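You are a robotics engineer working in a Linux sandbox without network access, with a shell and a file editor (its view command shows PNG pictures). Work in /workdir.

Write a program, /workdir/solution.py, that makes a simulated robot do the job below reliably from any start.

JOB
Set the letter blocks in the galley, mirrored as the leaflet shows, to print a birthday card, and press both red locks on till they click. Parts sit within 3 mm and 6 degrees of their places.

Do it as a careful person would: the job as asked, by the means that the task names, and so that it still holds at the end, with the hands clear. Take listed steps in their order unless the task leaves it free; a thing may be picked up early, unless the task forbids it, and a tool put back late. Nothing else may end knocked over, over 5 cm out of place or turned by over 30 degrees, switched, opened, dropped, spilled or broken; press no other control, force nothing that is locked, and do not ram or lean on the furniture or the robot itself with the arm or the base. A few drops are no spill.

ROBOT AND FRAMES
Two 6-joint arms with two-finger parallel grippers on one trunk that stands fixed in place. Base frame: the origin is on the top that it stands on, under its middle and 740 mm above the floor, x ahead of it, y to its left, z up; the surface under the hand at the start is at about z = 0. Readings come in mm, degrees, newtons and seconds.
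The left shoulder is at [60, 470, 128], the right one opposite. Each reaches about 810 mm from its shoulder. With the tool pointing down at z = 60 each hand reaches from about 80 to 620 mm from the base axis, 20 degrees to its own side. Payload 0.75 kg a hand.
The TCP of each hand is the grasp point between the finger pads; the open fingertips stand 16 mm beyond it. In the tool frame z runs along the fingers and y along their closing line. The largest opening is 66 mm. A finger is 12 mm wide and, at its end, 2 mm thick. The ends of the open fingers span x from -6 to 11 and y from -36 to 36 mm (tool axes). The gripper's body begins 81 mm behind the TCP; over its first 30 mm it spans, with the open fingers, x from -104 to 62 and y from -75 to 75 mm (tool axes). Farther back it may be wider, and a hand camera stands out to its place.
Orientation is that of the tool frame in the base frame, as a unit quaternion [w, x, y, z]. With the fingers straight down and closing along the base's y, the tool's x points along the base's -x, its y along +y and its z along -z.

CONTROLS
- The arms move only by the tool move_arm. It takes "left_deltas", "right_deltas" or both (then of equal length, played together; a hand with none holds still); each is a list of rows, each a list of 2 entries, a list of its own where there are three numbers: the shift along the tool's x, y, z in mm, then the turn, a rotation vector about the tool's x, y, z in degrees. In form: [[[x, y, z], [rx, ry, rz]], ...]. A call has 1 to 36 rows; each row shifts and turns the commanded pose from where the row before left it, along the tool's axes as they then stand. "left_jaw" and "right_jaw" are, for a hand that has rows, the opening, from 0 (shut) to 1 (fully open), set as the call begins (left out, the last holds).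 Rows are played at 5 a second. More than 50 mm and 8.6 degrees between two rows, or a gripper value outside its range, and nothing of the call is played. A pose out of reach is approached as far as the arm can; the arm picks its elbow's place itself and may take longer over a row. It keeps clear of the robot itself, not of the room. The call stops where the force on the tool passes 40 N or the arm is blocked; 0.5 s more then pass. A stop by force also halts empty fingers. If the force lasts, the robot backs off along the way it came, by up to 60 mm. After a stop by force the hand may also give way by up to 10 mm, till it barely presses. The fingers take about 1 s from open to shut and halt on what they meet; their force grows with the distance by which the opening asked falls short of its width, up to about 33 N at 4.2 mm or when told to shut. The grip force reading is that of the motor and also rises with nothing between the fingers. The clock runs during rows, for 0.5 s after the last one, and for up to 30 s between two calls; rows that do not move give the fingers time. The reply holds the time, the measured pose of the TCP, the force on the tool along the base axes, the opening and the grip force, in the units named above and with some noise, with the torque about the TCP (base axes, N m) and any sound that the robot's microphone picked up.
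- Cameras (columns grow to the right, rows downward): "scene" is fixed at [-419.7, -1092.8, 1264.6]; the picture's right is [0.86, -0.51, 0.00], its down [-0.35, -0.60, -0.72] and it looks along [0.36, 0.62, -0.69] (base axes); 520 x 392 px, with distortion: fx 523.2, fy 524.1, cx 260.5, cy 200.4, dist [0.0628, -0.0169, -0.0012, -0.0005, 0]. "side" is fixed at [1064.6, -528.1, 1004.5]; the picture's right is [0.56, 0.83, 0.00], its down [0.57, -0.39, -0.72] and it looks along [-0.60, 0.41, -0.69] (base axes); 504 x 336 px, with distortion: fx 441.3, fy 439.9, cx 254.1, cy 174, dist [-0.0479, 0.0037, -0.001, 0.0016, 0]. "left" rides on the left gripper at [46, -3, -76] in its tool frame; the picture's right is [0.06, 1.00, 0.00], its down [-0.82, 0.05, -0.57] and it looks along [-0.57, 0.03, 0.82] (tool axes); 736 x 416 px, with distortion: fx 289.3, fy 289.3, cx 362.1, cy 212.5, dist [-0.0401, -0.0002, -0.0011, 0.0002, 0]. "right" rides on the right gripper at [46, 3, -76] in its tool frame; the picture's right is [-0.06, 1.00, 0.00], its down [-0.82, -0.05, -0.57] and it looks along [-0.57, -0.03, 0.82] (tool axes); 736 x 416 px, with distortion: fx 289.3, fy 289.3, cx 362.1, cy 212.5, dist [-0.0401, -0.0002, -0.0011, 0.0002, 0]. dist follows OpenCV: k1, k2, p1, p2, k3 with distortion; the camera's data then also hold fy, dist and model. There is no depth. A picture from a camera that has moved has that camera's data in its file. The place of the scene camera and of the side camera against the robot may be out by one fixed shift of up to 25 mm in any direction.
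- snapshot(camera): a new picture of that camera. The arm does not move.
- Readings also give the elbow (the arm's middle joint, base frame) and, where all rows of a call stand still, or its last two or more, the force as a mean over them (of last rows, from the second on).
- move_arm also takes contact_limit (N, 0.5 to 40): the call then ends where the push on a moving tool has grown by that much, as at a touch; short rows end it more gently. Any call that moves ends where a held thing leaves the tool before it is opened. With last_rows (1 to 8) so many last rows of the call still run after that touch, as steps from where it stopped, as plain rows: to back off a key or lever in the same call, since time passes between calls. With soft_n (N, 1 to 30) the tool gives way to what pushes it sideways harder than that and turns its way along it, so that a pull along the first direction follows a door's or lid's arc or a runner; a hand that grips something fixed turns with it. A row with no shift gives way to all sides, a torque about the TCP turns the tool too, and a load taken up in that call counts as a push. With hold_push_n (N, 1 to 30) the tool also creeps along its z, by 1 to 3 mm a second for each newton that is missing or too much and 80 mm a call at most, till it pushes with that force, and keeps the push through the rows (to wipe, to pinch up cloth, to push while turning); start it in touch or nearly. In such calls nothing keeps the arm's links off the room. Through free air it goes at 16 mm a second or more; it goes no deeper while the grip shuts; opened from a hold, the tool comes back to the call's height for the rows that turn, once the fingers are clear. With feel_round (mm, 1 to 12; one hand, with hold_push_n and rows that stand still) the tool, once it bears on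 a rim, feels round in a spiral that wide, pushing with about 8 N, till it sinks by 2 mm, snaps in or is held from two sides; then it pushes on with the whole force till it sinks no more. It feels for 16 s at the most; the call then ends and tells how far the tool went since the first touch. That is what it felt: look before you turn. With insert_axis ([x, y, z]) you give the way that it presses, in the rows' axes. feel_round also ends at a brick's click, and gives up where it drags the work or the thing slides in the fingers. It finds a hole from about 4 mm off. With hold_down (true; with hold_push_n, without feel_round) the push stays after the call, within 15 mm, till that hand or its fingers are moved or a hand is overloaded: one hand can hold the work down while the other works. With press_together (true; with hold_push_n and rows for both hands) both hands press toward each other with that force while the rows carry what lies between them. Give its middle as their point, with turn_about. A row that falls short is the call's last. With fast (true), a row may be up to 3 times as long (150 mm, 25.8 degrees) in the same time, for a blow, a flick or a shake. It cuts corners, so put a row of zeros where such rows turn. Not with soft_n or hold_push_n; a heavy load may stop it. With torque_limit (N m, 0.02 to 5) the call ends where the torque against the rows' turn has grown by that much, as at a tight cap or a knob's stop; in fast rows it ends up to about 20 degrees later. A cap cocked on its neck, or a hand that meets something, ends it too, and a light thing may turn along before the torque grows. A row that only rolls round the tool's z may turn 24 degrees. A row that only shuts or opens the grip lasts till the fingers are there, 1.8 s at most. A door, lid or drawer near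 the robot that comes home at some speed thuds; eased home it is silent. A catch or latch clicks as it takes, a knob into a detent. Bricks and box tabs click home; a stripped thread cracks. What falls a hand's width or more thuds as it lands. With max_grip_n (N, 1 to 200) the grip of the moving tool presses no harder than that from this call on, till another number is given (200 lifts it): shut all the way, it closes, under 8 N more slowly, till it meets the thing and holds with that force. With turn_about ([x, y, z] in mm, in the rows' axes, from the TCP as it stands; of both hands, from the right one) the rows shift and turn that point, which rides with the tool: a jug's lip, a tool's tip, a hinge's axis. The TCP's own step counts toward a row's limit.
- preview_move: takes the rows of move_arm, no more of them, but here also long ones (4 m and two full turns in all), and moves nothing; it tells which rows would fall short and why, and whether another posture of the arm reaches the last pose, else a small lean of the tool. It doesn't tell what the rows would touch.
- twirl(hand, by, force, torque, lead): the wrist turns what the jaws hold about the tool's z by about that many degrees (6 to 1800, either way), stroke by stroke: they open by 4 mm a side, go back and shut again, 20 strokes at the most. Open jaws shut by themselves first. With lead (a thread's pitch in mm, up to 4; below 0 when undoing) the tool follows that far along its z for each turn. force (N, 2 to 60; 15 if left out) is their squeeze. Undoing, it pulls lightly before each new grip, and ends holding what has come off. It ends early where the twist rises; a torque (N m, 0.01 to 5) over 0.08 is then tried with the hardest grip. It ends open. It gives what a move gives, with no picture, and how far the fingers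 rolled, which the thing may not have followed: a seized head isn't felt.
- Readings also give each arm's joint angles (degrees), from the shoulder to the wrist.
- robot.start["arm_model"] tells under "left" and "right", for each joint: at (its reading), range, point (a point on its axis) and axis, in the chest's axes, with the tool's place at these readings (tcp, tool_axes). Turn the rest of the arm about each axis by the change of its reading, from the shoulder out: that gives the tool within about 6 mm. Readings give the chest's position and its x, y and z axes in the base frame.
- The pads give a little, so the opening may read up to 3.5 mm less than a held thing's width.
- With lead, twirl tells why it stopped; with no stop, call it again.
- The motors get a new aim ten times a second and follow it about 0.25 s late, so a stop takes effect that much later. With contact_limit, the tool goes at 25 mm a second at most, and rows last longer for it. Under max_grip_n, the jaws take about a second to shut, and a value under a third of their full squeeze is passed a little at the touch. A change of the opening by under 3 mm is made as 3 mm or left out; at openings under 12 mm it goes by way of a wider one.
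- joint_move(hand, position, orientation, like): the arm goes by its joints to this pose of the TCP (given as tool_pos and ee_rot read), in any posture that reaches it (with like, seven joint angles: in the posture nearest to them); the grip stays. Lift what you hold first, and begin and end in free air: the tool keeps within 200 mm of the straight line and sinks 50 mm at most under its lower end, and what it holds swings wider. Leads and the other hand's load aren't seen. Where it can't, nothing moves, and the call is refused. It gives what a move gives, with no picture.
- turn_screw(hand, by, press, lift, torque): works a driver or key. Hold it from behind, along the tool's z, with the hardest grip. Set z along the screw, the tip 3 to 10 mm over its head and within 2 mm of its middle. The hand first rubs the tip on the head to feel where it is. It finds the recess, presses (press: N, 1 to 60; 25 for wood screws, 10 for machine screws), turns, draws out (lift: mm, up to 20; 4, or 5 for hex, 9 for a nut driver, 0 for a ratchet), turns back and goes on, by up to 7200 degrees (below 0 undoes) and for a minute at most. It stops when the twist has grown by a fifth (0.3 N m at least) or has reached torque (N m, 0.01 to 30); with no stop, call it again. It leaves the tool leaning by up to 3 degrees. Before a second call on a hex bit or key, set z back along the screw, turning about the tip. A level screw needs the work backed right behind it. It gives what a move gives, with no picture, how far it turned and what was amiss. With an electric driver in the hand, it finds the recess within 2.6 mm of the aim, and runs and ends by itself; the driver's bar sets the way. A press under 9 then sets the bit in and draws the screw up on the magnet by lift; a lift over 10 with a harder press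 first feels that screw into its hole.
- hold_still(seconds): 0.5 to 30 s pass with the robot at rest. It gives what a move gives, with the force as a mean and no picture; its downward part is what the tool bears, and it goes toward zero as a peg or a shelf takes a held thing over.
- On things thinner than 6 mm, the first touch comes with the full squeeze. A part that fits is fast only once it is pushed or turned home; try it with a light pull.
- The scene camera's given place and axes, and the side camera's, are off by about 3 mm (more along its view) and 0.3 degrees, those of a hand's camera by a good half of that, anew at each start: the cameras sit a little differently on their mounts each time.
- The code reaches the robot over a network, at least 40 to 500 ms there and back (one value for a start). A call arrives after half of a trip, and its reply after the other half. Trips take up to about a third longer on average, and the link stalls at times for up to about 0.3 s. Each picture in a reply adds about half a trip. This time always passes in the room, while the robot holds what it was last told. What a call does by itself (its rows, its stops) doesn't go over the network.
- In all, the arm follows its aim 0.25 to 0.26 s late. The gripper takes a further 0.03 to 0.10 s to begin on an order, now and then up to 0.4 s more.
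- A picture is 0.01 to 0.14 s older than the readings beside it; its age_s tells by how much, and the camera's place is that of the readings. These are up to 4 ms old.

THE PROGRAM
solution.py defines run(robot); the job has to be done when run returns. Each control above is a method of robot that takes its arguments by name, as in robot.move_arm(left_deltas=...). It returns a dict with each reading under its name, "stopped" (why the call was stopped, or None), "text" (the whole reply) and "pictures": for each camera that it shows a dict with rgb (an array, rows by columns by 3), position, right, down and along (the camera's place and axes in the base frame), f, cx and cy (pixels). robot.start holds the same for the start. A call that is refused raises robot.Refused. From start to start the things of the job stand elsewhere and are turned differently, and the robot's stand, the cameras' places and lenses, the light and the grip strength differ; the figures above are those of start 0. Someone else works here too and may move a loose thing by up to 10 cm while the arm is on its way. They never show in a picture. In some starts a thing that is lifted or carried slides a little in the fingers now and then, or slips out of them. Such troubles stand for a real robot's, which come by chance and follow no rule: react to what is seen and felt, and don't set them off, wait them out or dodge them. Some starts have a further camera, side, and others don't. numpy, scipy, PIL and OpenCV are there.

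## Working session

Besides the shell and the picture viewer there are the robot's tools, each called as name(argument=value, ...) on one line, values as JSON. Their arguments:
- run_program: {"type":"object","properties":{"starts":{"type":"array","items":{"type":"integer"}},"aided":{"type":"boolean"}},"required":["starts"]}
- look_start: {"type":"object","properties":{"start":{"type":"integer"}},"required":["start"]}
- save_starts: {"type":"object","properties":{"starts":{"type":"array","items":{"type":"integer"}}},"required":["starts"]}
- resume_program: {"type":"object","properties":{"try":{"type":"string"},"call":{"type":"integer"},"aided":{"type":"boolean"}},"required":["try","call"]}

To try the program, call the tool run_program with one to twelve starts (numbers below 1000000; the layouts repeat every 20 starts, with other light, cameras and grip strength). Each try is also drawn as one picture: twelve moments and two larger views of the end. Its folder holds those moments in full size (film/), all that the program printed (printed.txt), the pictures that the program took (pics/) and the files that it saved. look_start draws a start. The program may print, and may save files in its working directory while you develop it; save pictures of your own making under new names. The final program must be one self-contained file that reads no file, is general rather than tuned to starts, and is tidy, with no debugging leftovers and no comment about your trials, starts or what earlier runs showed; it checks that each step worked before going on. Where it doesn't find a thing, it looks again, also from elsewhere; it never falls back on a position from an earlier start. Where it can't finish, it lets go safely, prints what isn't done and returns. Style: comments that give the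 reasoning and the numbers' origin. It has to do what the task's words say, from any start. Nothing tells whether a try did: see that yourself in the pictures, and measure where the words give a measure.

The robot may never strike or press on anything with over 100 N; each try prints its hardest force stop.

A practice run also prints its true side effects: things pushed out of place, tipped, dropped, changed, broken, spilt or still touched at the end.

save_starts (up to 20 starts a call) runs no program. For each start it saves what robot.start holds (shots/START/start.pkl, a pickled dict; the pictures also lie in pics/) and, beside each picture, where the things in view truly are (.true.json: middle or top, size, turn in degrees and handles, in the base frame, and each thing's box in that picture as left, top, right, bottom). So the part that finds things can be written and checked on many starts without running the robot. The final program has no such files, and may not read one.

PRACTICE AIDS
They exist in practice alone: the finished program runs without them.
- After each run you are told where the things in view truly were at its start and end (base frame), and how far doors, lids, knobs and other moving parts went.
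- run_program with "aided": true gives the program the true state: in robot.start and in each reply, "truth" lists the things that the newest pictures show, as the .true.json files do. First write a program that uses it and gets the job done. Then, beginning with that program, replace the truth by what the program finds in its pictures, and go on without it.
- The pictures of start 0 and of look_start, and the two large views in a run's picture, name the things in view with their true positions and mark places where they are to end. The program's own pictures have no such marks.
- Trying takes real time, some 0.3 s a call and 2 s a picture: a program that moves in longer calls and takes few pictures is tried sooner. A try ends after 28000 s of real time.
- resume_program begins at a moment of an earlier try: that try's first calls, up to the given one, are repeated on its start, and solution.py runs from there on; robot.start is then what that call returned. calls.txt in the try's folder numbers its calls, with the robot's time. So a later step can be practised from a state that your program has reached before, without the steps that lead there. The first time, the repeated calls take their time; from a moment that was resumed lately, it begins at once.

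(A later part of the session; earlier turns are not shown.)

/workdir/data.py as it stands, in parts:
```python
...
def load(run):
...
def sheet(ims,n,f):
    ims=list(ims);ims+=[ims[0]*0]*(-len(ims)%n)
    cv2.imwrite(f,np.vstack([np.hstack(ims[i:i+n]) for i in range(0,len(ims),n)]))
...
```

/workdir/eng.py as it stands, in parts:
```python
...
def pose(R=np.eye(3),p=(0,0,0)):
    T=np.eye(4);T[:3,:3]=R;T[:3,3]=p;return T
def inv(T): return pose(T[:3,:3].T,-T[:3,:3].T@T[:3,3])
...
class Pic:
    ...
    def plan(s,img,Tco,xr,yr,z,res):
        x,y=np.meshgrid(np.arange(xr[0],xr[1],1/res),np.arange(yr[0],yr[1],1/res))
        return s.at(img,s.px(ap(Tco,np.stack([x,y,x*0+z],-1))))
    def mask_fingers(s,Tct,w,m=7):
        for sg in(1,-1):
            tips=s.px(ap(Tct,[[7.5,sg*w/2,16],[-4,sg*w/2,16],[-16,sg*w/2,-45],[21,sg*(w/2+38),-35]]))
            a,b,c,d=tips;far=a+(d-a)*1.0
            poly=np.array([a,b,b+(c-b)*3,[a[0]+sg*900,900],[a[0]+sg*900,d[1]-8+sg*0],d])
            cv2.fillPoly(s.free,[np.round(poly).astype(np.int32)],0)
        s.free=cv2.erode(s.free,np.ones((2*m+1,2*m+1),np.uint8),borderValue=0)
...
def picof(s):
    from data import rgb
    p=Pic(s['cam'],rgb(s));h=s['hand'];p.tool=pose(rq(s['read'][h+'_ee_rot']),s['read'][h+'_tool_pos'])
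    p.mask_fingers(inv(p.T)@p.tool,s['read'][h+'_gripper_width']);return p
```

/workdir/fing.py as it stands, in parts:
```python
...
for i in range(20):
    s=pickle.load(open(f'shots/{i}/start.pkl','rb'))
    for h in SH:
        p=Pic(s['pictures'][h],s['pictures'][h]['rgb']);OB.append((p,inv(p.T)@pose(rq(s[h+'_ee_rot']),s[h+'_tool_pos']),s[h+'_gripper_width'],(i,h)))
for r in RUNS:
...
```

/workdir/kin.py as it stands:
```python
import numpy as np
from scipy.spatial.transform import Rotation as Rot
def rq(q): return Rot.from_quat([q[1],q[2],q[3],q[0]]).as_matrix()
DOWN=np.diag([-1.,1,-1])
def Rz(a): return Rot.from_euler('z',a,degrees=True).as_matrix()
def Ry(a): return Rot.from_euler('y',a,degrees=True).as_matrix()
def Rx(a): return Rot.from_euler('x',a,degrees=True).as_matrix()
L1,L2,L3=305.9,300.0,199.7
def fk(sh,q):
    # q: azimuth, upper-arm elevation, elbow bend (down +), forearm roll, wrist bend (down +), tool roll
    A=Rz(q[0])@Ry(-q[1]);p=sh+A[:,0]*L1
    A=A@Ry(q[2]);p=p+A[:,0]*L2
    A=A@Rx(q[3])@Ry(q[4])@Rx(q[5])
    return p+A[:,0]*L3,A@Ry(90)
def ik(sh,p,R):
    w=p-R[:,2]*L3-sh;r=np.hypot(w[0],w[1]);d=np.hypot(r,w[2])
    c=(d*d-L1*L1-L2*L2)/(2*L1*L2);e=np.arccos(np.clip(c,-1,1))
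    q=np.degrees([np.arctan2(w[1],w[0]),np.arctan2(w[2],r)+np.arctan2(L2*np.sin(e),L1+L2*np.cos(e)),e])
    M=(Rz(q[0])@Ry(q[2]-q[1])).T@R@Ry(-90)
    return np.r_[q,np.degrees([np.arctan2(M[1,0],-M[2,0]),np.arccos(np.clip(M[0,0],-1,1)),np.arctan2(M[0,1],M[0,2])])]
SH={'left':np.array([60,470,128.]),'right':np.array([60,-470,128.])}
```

View /workdir/v/a.png

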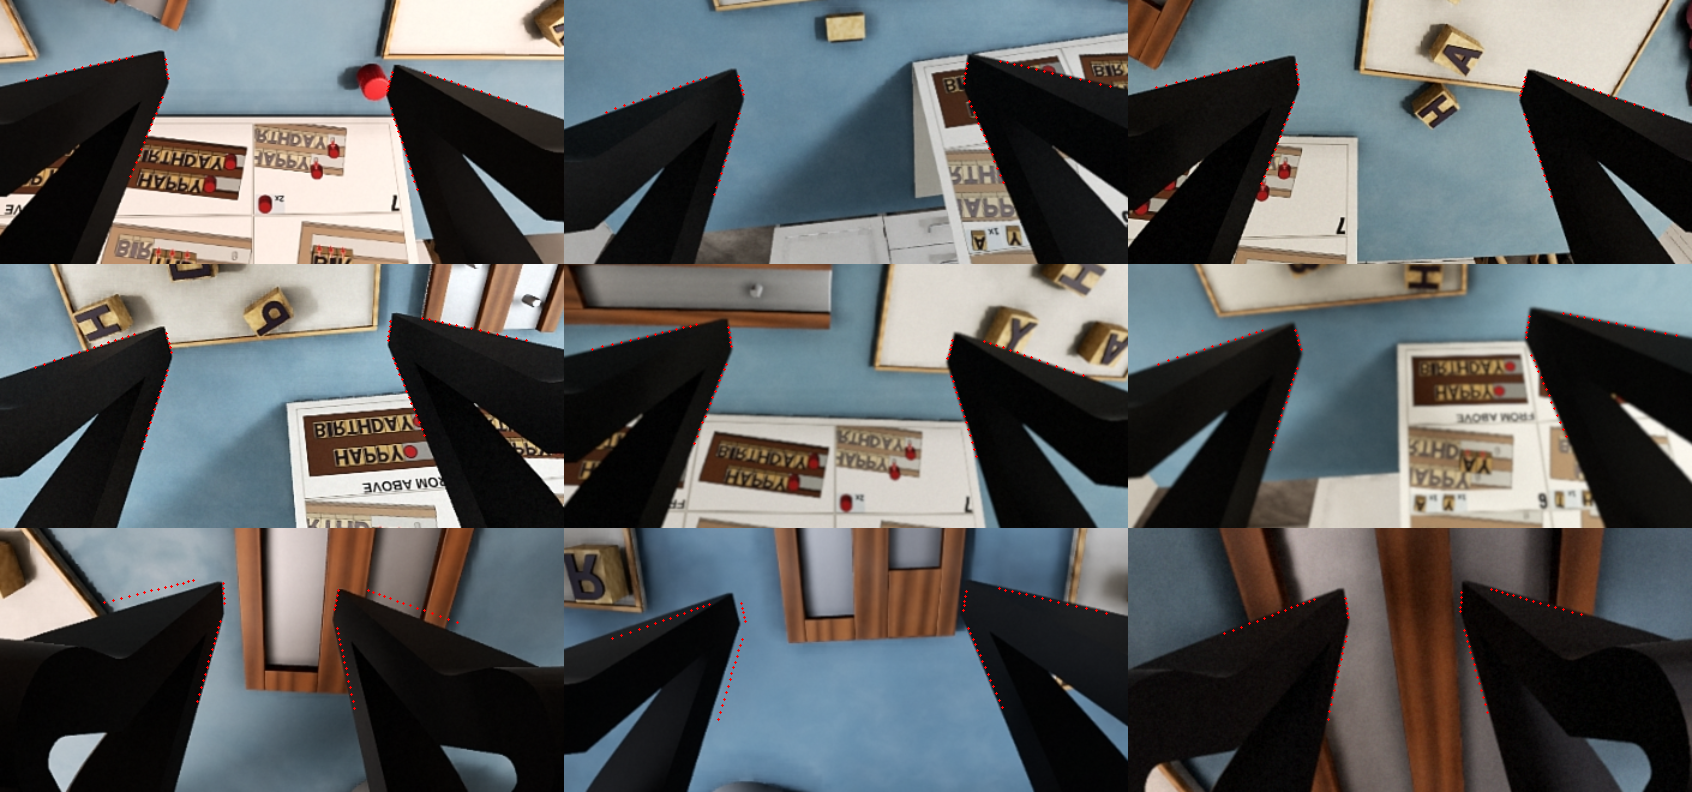

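View /workdir/v/b.png

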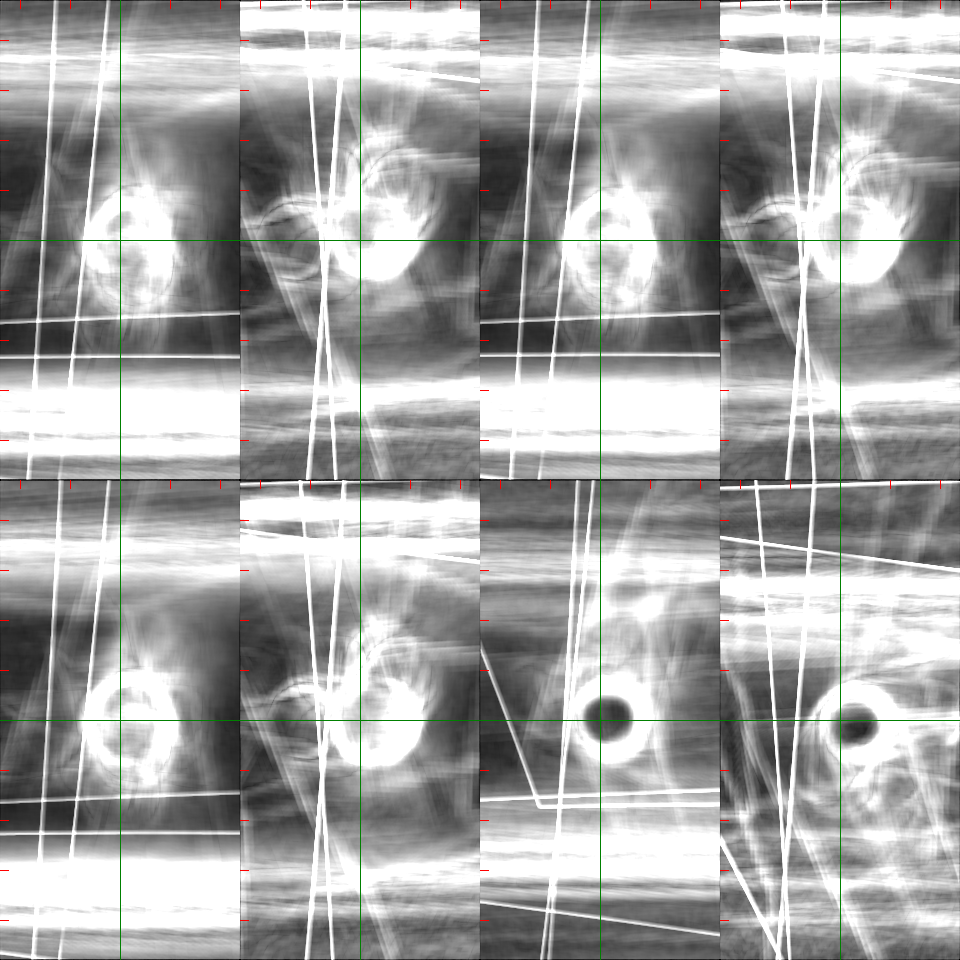

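```bash
cd /workdir; python3 - <<'E'
from eng import *;from data import *;from tr import truth
import pickle
ims=[]
for i in range(20):
    s=pickle.load(open(f'shots/{i}/start.pkl','rb'));acc=0;n=0
    for h in SH:
        p=Pic(s['pictures'][h],s['pictures'][h]['rgb']);p.mask_fingers(inv(p.T)@pose(rq(s[h+'_ee_rot']),s[h+'_tool_pos']),66,2)
        a=p.plan(p.rgb,inv(p.T),(350,620),(-450,450),0,.5);m=p.plan(p.free.astype(np.float32),inv(p.T),(350,620),(-450,450),0,.5)[...,None]
        acc=acc+a*m;n=n+m
    im=np.ascontiguousarray((acc/np.maximum(n,1e-3)).astype(np.uint8).transpose(1,0,2)[::-1,::-1,::-1])
    for x in(450,500,550):cv2.line(im,(0,(620-x)//2),(450,(620-x)//2),(0,255,0) if x!=500 else (0,0,255))
    for y in range(-400,401,200):cv2.line(im,((450-y)//2,0),((450-y)//2,135),(0,255,0))
    cv2.putText(im,str(i),(2,15),0,.6,(0,255,255));ims.append(im)
sheet(ims,4,'v/a.png')
# side view of leaflet and gripper
a=cv2.imread('shots/9/pics/000_scene.png');b=cv2.imread('shots/6/pics/000_scene.png');c=cv2.imread('shots/16/pics/000_scene.png')
sheet([cv2.resize(x,None,fx=1.3,fy=1.3) for x in(a,b,c)],3,'v/b.png')
E
```

```text
(no output)
```

View /workdir/v/a.png

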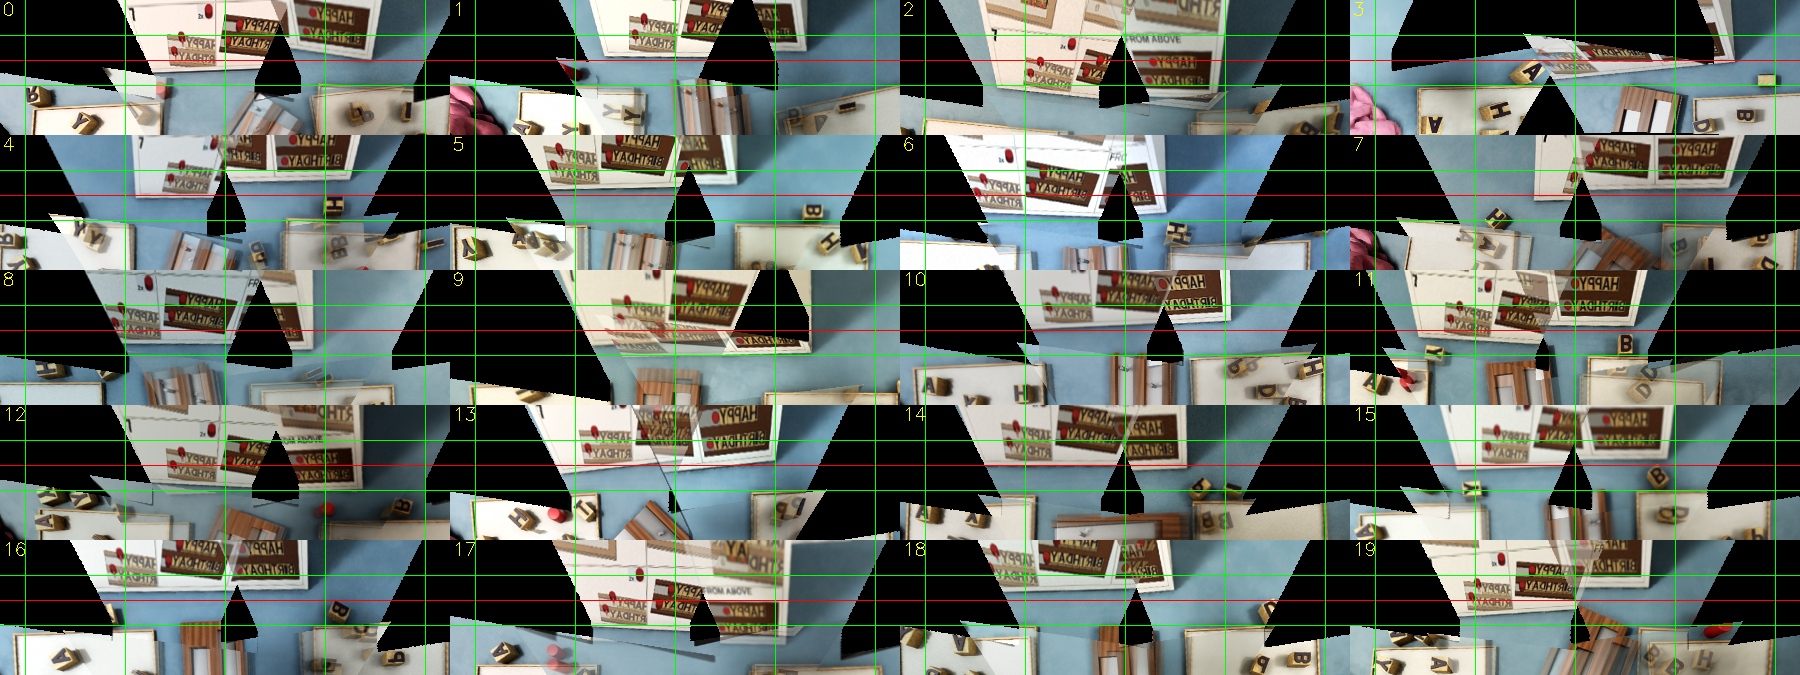

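View /workdir/v/b.png

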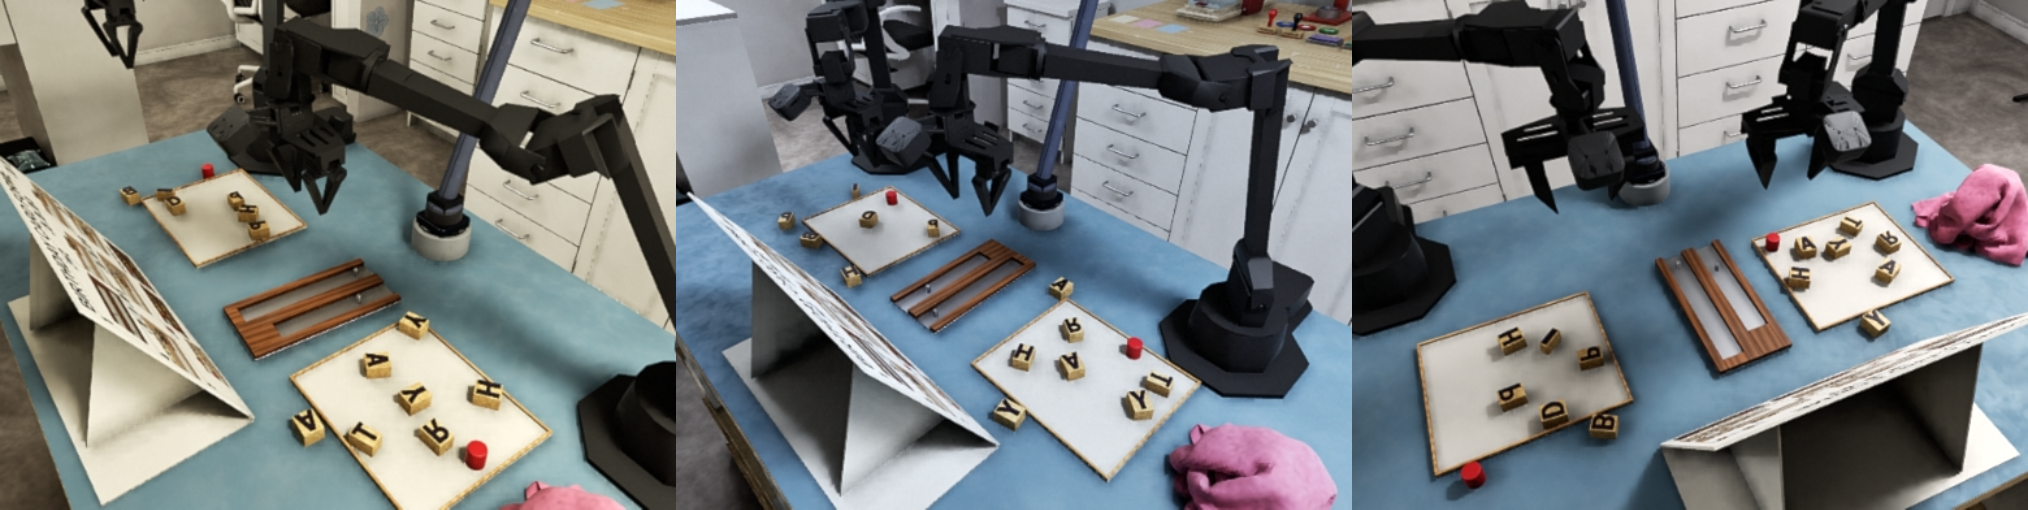

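```bash
cd /workdir; ls -la; cat kin.py; cat eng.py
```

```text
total 26252
drwxr-xr-x  7 agent agent     4096 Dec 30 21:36 .
drwxr-xr-x 22 root  root      4096 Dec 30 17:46 ..
-rw-r--r--  1 agent agent  2294804 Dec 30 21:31 all.pkl
-rw-r--r--  1 agent agent      840 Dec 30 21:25 cam.py
-rw-r--r--  1 agent agent     1581 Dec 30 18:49 camerr.py
-rw-r--r--  1 agent agent     2987 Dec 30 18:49 collect.py
-rw-r--r--  1 agent agent      758 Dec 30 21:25 data.py
-rw-r--r--  1 agent agent     4258 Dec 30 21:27 eng.py
-rw-r--r--  1 agent agent     2345 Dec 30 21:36 fing.py
-rw-r--r--  1 agent agent 24476266 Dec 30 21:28 gal.pkl
-rw-r--r--  1 agent agent     2542 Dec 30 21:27 galcal.py
-rw-r--r--  1 agent agent     3073 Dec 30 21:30 glyph0.py
-rw-r--r--  1 agent agent     3836 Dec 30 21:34 glyph1.py
-rw-r--r--  1 agent agent     3007 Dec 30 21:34 glyphs.pkl
-rw-r--r--  1 agent agent     1443 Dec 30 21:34 glyphs0.py
-rw-r--r--  1 agent agent     1118 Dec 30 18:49 kin.py
-rw-r--r--  1 agent agent     1854 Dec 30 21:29 kinerr.py
drwxr-xr-x  2 agent agent     4096 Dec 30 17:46 pics
-rw-r--r--  1 agent agent      825 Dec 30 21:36 pins.py
drwxr-xr-x 11 agent agent     4096 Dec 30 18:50 runs
drwxr-xr-x 22 agent agent     4096 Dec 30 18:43 shots
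-rw-r--r--  1 agent agent     4105 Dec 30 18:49 solution.py
drwxr-xr-x  3 agent agent     4096 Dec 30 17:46 start0
-rw-r--r--  1 agent agent      737 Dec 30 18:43 tr.py
-rw-r--r--  1 agent agent      296 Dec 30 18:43 up.py
drwxr-xr-x  2 agent agent     4096 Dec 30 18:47 v
import numpy as np
from scipy.spatial.transform import Rotation as Rot
def rq(q): return Rot.from_quat([q[1],q[2],q[3],q[0]]).as_matrix()
DOWN=np.diag([-1.,1,-1])
def Rz(a): return Rot.from_euler('z',a,degrees=True).as_matrix()
def Ry(a): return Rot.from_euler('y',a,degrees=True).as_matrix()
def Rx(a): return Rot.from_euler('x',a,degrees=True).as_matrix()
L1,L2,L3=305.9,300.0,199.7
def fk(sh,q):
    # q: azimuth, upper-arm elevation, elbow bend (down +), forearm roll, wrist bend (down +), tool roll
    A=Rz(q[0])@Ry(-q[1]);p=sh+A[:,0]*L1
    A=A@Ry(q[2]);p=p+A[:,0]*L2
    A=A@Rx(q[3])@Ry(q[4])@Rx(q[5])
    return p+A[:,0]*L3,A@Ry(90)
def ik(sh,p,R):
    w=p-R[:,2]*L3-sh;r=np.hypot(w[0],w[1]);d=np.hypot(r,w[2])
    c=(d*d-L1*L1-L2*L2)/(2*L1*L2);e=np.arccos(np.clip(c,-1,1))
    q=np.degrees([np.arctan2(w[1],w[0]),np.arctan2(w[2],r)+np.arctan2(L2*np.sin(e),L1+L2*np.cos(e)),e])
    M=(Rz(q[0])@Ry(q[2]-q[1])).T@R@Ry(-90)
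    return np.r_[q,np.degrees([np.arctan2(M[1,0],-M[2,0]),np.arccos(np.clip(M[0,0],-1,1)),np.arctan2(M[0,1],M[0,2])])]
SH={'left':np.array([60,470,128.]),'right':np.array([60,-470,128.])}
import numpy as np,cv2
from scipy.spatial.transform import Rotation as Rot
from kin import *
def pose(R=np.eye(3),p=(0,0,0)):
    T=np.eye(4);T[:3,:3]=R;T[:3,3]=p;return T
def inv(T): return pose(T[:3,:3].T,-T[:3,:3].T@T[:3,3])
def ap(T,X): return np.asarray(X)@T[:3,:3].T+T[:3,3]
def twist(v): return pose(Rot.from_rotvec(v[3:],degrees=True).as_matrix(),v[:3])
def untwist(T): return np.r_[T[:3,3],Rot.from_matrix(T[:3,:3]).as_rotvec(degrees=True)]
class Pic:
    def __init__(s,c,rgb):
        s.c=c;s.rgb=rgb.astype(np.float32)
        s.T=pose(Rot.from_matrix(np.array([c['right'],c['down'],c['along']]).T).as_matrix(),c['position'])
        r,g,b=cv2.split(cv2.GaussianBlur(s.rgb,(0,0),.7))
        s.wood=r-b;s.red=r;s.lum=(r+g+b)/3
        s.free=np.ones(rgb.shape[:2],np.uint8)
    def px(s,Y):
        c=s.c;z=np.maximum(Y[...,2],1.);x,y=Y[...,0]/z,Y[...,1]/z;k1,k2,p1,p2,k3=c['dist'];r=np.minimum(x*x+y*y,4);g=1+k1*r+k2*r*r
        return np.stack([c['f']*(x*g+2*p1*x*y+p2*(r+2*x*x))+c['cx'],c['fy']*(y*g+p1*(r+2*y*y)+2*p2*x*y)+c['cy']],-1)
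    def at(s,img,u,interp=cv2.INTER_LINEAR):
        u=u.astype(np.float32)
        if u.ndim==2:return cv2.remap(img,u[None,:,0],u[None,:,1],interp)[0]
        return cv2.remap(img,u[...,0],u[...,1],interp)
    def plan(s,img,Tco,xr,yr,z,res):
        x,y=np.meshgrid(np.arange(xr[0],xr[1],1/res),np.arange(yr[0],yr[1],1/res))
        return s.at(img,s.px(ap(Tco,np.stack([x,y,x*0+z],-1))))
    def mask_fingers(s,Tct,w,m=7):
        for sg in(1,-1):
            tips=s.px(ap(Tct,[[7.5,sg*w/2,16],[-4,sg*w/2,16],[-16,sg*w/2,-45],[21,sg*(w/2+38),-35]]))
            a,b,c,d=tips;far=a+(d-a)*1.0
            poly=np.array([a,b,b+(c-b)*3,[a[0]+sg*900,900],[a[0]+sg*900,d[1]-8+sg*0],d])
            cv2.fillPoly(s.free,[np.round(poly).astype(np.int32)],0)
        s.free=cv2.erode(s.free,np.ones((2*m+1,2*m+1),np.uint8),borderValue=0)
def samples(poly,z,step,closed=True,margin=1.):
    P=[];N=[];I=[];poly=np.array(poly,float)
    for i in range(len(poly)-(not closed)):
        a,b=poly[i],poly[(i+1)%len(poly)];L=np.linalg.norm(b-a);t=(b-a)/L
        m=min(margin,L/2);n=max(1,int(round((L-2*m)/step)))
        for k in range(n):P.append([*(a+t*(m+(L-2*m)*(k+.5)/n)),z]);N.append([t[1],-t[0],0]);I.append(i)
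    return np.array(P),np.array(N),np.array(I)
def measure(pic,img,T,P,N,rng,minstep):
    # N points to the side where img is low
    u=pic.px(ap(T,P));t=pic.px(ap(T,P+.1*np.cross([0,0,1],N)))-u;t/=np.linalg.norm(t,axis=1,keepdims=True)+1e-9
    n=np.c_[t[:,1],-t[:,0]];n*=np.sign(np.sum(n*(pic.px(ap(T,P+.1*N))-u),1))[:,None]
    s=np.arange(-rng-1,rng+1.01,.5);U=u[:,None]+s[None,:,None]*n[:,None]
    f=sum(pic.at(img,U+k*t[:,None]) for k in(-1,0,1))/3
    d=f[:,:-2]-f[:,2:];s=s[1:-1]
    peak=(d[:,1:-1]>=d[:,:-2])&(d[:,1:-1]>d[:,2:])
    sc=np.where(peak,d[:,1:-1]*np.exp(-.5*(s[1:-1]/rng)**2),0);k=sc.argmax(1)+1;i=np.arange(len(P))
    a,b,c=d[i,k-1],d[i,k],d[i,k+1];off=s[k]+.25*(a-c)/np.minimum(a-2*b+c,-1e-6)
    vis=(pic.at(pic.free,u,cv2.INTER_NEAREST)>0)&(ap(T,P)[:,2]>20)
    ok=vis&(sc.max(1)>0)&(b>minstep)
    return u,n,off,ok,vis,b
def jac(pic,T,P,n):
    u=pic.px(ap(T,P));return np.stack([np.sum((pic.px(ap(T@twist(np.eye(6)[j]*.01),P))-u)*n,1)/.01 for j in range(6)],1)
def fit(pic,img,T0,model,sig,ranges,minstep=4,T=None,dil=True):
    T=T0.copy() if T is None else T;g=0
    for rng in ranges:
        P,N=model(T);u,n,off,ok,vis,st=measure(pic,img,T,P,N,rng,minstep)
        J=np.c_[jac(pic,T,P,n),np.ones(len(P))];e0=np.r_[untwist(inv(T0)@T),0];W=1/np.r_[sig,.3 if dil else 1e-3]**2
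        x=np.zeros(7);x[6]=g
        for c in np.geomspace(rng,max(.5,rng/5),5):
            r=off-J@x;w=ok/(1+(r/c)**2)**2/(max(.5,rng/3))**2
            H=J.T@(J*w[:,None])+np.diag(W);x=np.linalg.solve(H,J.T@(w*off)-W*e0)
        T=T@twist(x[:6]);g=x[6]
    r=off-J@x;inl=ok&(abs(r)<1)
    return dict(T=T,r=r,inl=inl,vis=vis,u=u+n*off[:,None],J=J,g=g,P=P,N=N,n=n,cov=np.linalg.inv(H),q=inl.sum()/max(vis.sum(),1),rms=np.sqrt(np.mean(r[inl]**2)) if inl.any() else 9)
def picof(s):
    from data import rgb
    p=Pic(s['cam'],rgb(s));h=s['hand'];p.tool=pose(rq(s['read'][h+'_ee_rot']),s['read'][h+'_tool_pos'])
    p.mask_fingers(inv(p.T)@p.tool,s['read'][h+'_gripper_width']);return p
```

```bash
cd /workdir; cat collect.py; cat galcal.py; cat data.py; cat tr.py
```

```text
import pickle
def run(robot):
    s=robot.start;log=[];rng=np.random.default_rng(1)
    cmd={h:[np.array(s[h+'_tool_pos']),rq(s[h+'_ee_rot'])] for h in('left','right')}
    last={}
    def go(h,p,R,jaw=None,hold=0,**kw):
        p0,R0=cmd[h]; p=np.array(p,float)
        q0=ik(SH[h],p0,R0);q1=ik(SH[h],p,R)
        n=max(1,int(np.ceil(max(np.linalg.norm(p-p0)/35,np.abs(q1-q0).max()/6,np.degrees(Rot.from_matrix(R0.T@R).magnitude())/6))))
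        P=[(p0+(p-p0)*i/n,fk(SH[h],q0+(q1-q0)*i/n)[1]) for i in range(n+1)]
        rows=[[(a[1].T@(b[0]-a[0])).tolist(),Rot.from_matrix(a[1].T@b[1]).as_rotvec(degrees=True).tolist()] for a,b in zip(P,P[1:])]
        rows+=[[[0,0,0],[0,0,0]]]*hold
        for i in range(0,len(rows),36):
            a={h+'_deltas':rows[i:i+36]}
            if jaw is not None:a[h+'_jaw']=jaw
            r=robot.move_arm(**a,**kw)
        cmd[h]=[p,R];r.pop('truth',0);last.update(r)
        log.append(('move',h,p,R,r));return r
    def jm(h,p,R):
        q=Rot.from_matrix(R).as_quat();r=robot.joint_move(hand=h,position=list(p),orientation=[q[3],q[0],q[1],q[2]],like=s[h+'_joint angles'])
        cmd[h]=[np.array(p,float),R];r.pop('truth',0);last.update(r);log.append(('jm',h,np.array(p,float),R,r))
    def snap(c,tag):
        r=robot.snapshot(camera=c);pc=dict(r['pictures'][c]);pc.pop('rgb');log.append(('snap',c,tag,pc,dict(last),r['truth'],len(calls)))
    calls=[]
    T=s['truth'];G=[t for t in T if 'galley' in t['name']][0]
    def ok(h,p,R):
        q=ik(SH[h],np.array(p,float),R);return q[2]>22 and abs(q[5])<165 and q[4]<120
    for h,sg in(('left',1),('right',-1)): jm(h,[260,sg*330,220],DOWN)
    for h,sg in(('left',1),('right',-1)):
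        for x,y in((150,250),(290,250),(390,250),(390,390),(290,390)):
            go(h,[x,sg*y,220],DOWN,hold=1);snap(h,'survey')
        for t in T:
            if t is G or t['centre'][1]*sg<G['centre'][1]*sg: continue
            c=np.array(t['centre']);y=(t['yaw']+90)%180-90
            R=Rz(y)@DOWN
            if not ok(h,c+[0,0,60],R):continue
            p=c+[0,0,110]+R[:,0]*-5
            go(h,p,R,hold=1);snap(h,'mid '+t['name'])
            p=c+[0,0,62]+R[:,0]*-12
            go(h,p,R,hold=1);snap(h,'near '+t['name'])
            go(h,c+[0,0,110],R)
        go(h,[260,sg*200,130],DOWN)
        for k in range(12):
            for _ in range(100):
                y=G['yaw']+rng.choice([0,180,0,180,90,-90]);R=Rz(y)@Ry(rng.uniform(-15,15))@DOWN
                p=np.array(G['centre'])+Rz(G['yaw'])@[rng.uniform(-110,110),rng.uniform(-40,40),rng.choice([60,60,90,130])]
                if ok(h,p,R) and p[0]<390 and p[0]>170:break
            else: continue
            go(h,p,R,hold=1,jaw=1 if k<8 else .5);snap(h,'galley')
        for k in range(25):
            d=rng.normal(size=3)*rng.choice([1,3,6]);p1=p+d+[0,0,10]
            go(h,p1,R)
            if k%3==0:snap(h,'galley')
        go(h,p+[0,0,80],R,jaw=1)
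        go(h,[260,sg*330,220],DOWN)
    pickle.dump(log,open('log.pkl','wb'))
from eng import *;from data import *
import pickle
np.set_printoptions(linewidth=200,suppress=True,precision=2)
ZT=12
def gpoly(d):
    a,b,c,s1,s2,e0,e1=d
    return [(e0,-c),(e1,-c),(e1,c),(e0,c),(e0,b),(s1,b),(s1,a),(e0,a),(e0,-a),(s2,-a),(s2,-b),(e0,-b)]
def coarse(p,T,d):
    m=((p.wood>.25*(p.red+10))&(p.rgb[...,1]-p.rgb[...,2]<.6*p.wood)).astype(np.float32)*2-1;m*=p.free
    tm=np.zeros((140,270),np.uint8);cv2.fillPoly(tm,[np.round(np.array(gpoly(d))+[135,70]).astype(np.int32)],1);tm=tm.astype(np.float32)*2-1
    best=None
    for a in range(-8,9,2):
        Ta=T@pose(Rz(a));im=p.plan(m,Ta,(-165,165),(-100,100),ZT,1);sc=cv2.matchTemplate(im,tm,cv2.TM_CCORR);_,v,_,l=cv2.minMaxLoc(sc)
        if best is None or v>best[0]:best=(v,Ta@pose(p=[l[0]-30,l[1]-30,0]))
    return best[1]
d=np.array([11.5,47,60,75,104,-124,124.])
OUT=[]
for r in RUNS:
    log,S=load(r)
    for s in S:
        if s['tag']!='galley':continue
        G=[t for t in s['truth'] if 'galley' in t['name']][0];p=picof(s)
        s['Tg']=pose(Rz(G['yaw']),[*G['centre'][:2],0]);T0=inv(p.T)@s['Tg'];T0=coarse(p,T0,d)
        P,N,I=samples(gpoly(d),ZT,2.5)
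        f=fit(p,p.wood,T0,lambda T:(P,N),[10,10,10,3,3,3],[12,8,6,4,3,2]);s['T']=f['T'];s['q']=f['q'];OUT.append((s,p))
print(np.array([s['q'] for s,p in OUT]))
for it in range(4):
    H=np.zeros((7,7));b=np.zeros(7)
    for s,p in OUT:
        P,N,I=samples(gpoly(d),ZT,2.5)
        f=fit(p,p.wood,s['T'],lambda T:(P,N),[10,10,10,3,3,3],[3,2]);s['T']=f['T'];s['q']=f['q'];s['f']=f
        if f['q']<.7:continue
        k=f['inl'];D=[]
        gain=np.sum((p.px(ap(f['T'],P+.01*N))-p.px(ap(f['T'],P)))*f['n'],1)/.01
        for j in range(7):
            dp=np.array(gpoly(d+np.eye(7)[j]))-np.array(gpoly(d));D.append(np.sum(dp[I]*N[:,:2],1)*gain)
        D=np.array(D).T[k];J=f['J'][k];r=f['r'][k];Q=np.eye(len(J))-J@np.linalg.solve(J.T@J+np.diag([1e-3]*6+[1]),J.T)
        H+=D.T@Q@D;b+=D.T@Q@r
    fr=[0,1,3,4,5];d[fr]+=np.linalg.solve(H[np.ix_(fr,fr)],b[fr]);print(d,np.mean([s['f']['rms'] for s,p in OUT]),np.mean([s['f']['g'] for s,p in OUT]),np.mean([s['q'] for s,p in OUT]))
pickle.dump([s for s,p in OUT],open('gal.pkl','wb'))
ims=[]
for s,p in OUT[::17][:12]:
    im=p.rgb[:,:,::-1].astype(np.uint8).copy();im[p.free==0]+=np.uint8([0,30,0]);f=s['f']
    for u,i,v in zip(f['u'],f['inl'],f['vis']):
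        if v:cv2.circle(im,tuple(np.round(u).astype(int)),1,(0,255,0) if i else (0,0,255),-1)
    ims.append(cv2.resize(im,None,fx=.75,fy=.75,interpolation=cv2.INTER_AREA))
sheet(ims,3,'v/a.png')
import pickle,glob,json,cv2,numpy as np
def load(run):
    log=pickle.load(open(f'runs/{run}/log.pkl','rb'))
    files=[f for f in sorted(glob.glob(f'runs/{run}/pics/*.png')) if '/000_' not in f]
    S=[e for e in log if e[0]=='snap'];assert len(S)==len(files),(len(S),len(files))
    out=[]
    for e,f in zip(S,files):
        c=dict(e[3]);c['file']=f
        out.append(dict(hand=e[1],tag=e[2],cam=c,read=e[4],truth=e[5],file=f,run=run))
    return log,out
def rgb(s): return cv2.imread(s['file'])[:,:,::-1].copy()
def sheet(ims,n,f):
    ims=list(ims);ims+=[ims[0]*0]*(-len(ims)%n)
    cv2.imwrite(f,np.vstack([np.hstack(ims[i:i+n]) for i in range(0,len(ims),n)]))
RUNS=['005_start0','005_start21','005_start42','005_start7','005_start69','005_start13']
import json,glob,pickle
def truth(d,n='000'):
    T={}
    for f in sorted(glob.glob(f'{d}/pics/{n}_*.true.json')):
        for t in json.load(open(f))['things']:
            T[(t['name'],tuple(t['centre']))]=t
    return list(T.values())
if __name__=='__main__':
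  for i in range(20):
    s=pickle.load(open(f'shots/{i}/start.pkl','rb'))
    print('==',i,list(s['pictures']),s['left_tool_pos'],s['right_tool_pos'],s['chest position'],s['arm_model']['left']['point'][1],s['arm_model']['right']['point'][1])
    print('; '.join(f"{t['name'].replace('letter ','').replace(' block','')} {[int(c) for c in t['centre']]} y{t['yaw']:.0f}"+(f" TILT{t['tilt']} {t['size']} {t['foot_top_z']}" if t['tilt'] else '') for t in truth(f'shots/{i}')))
```

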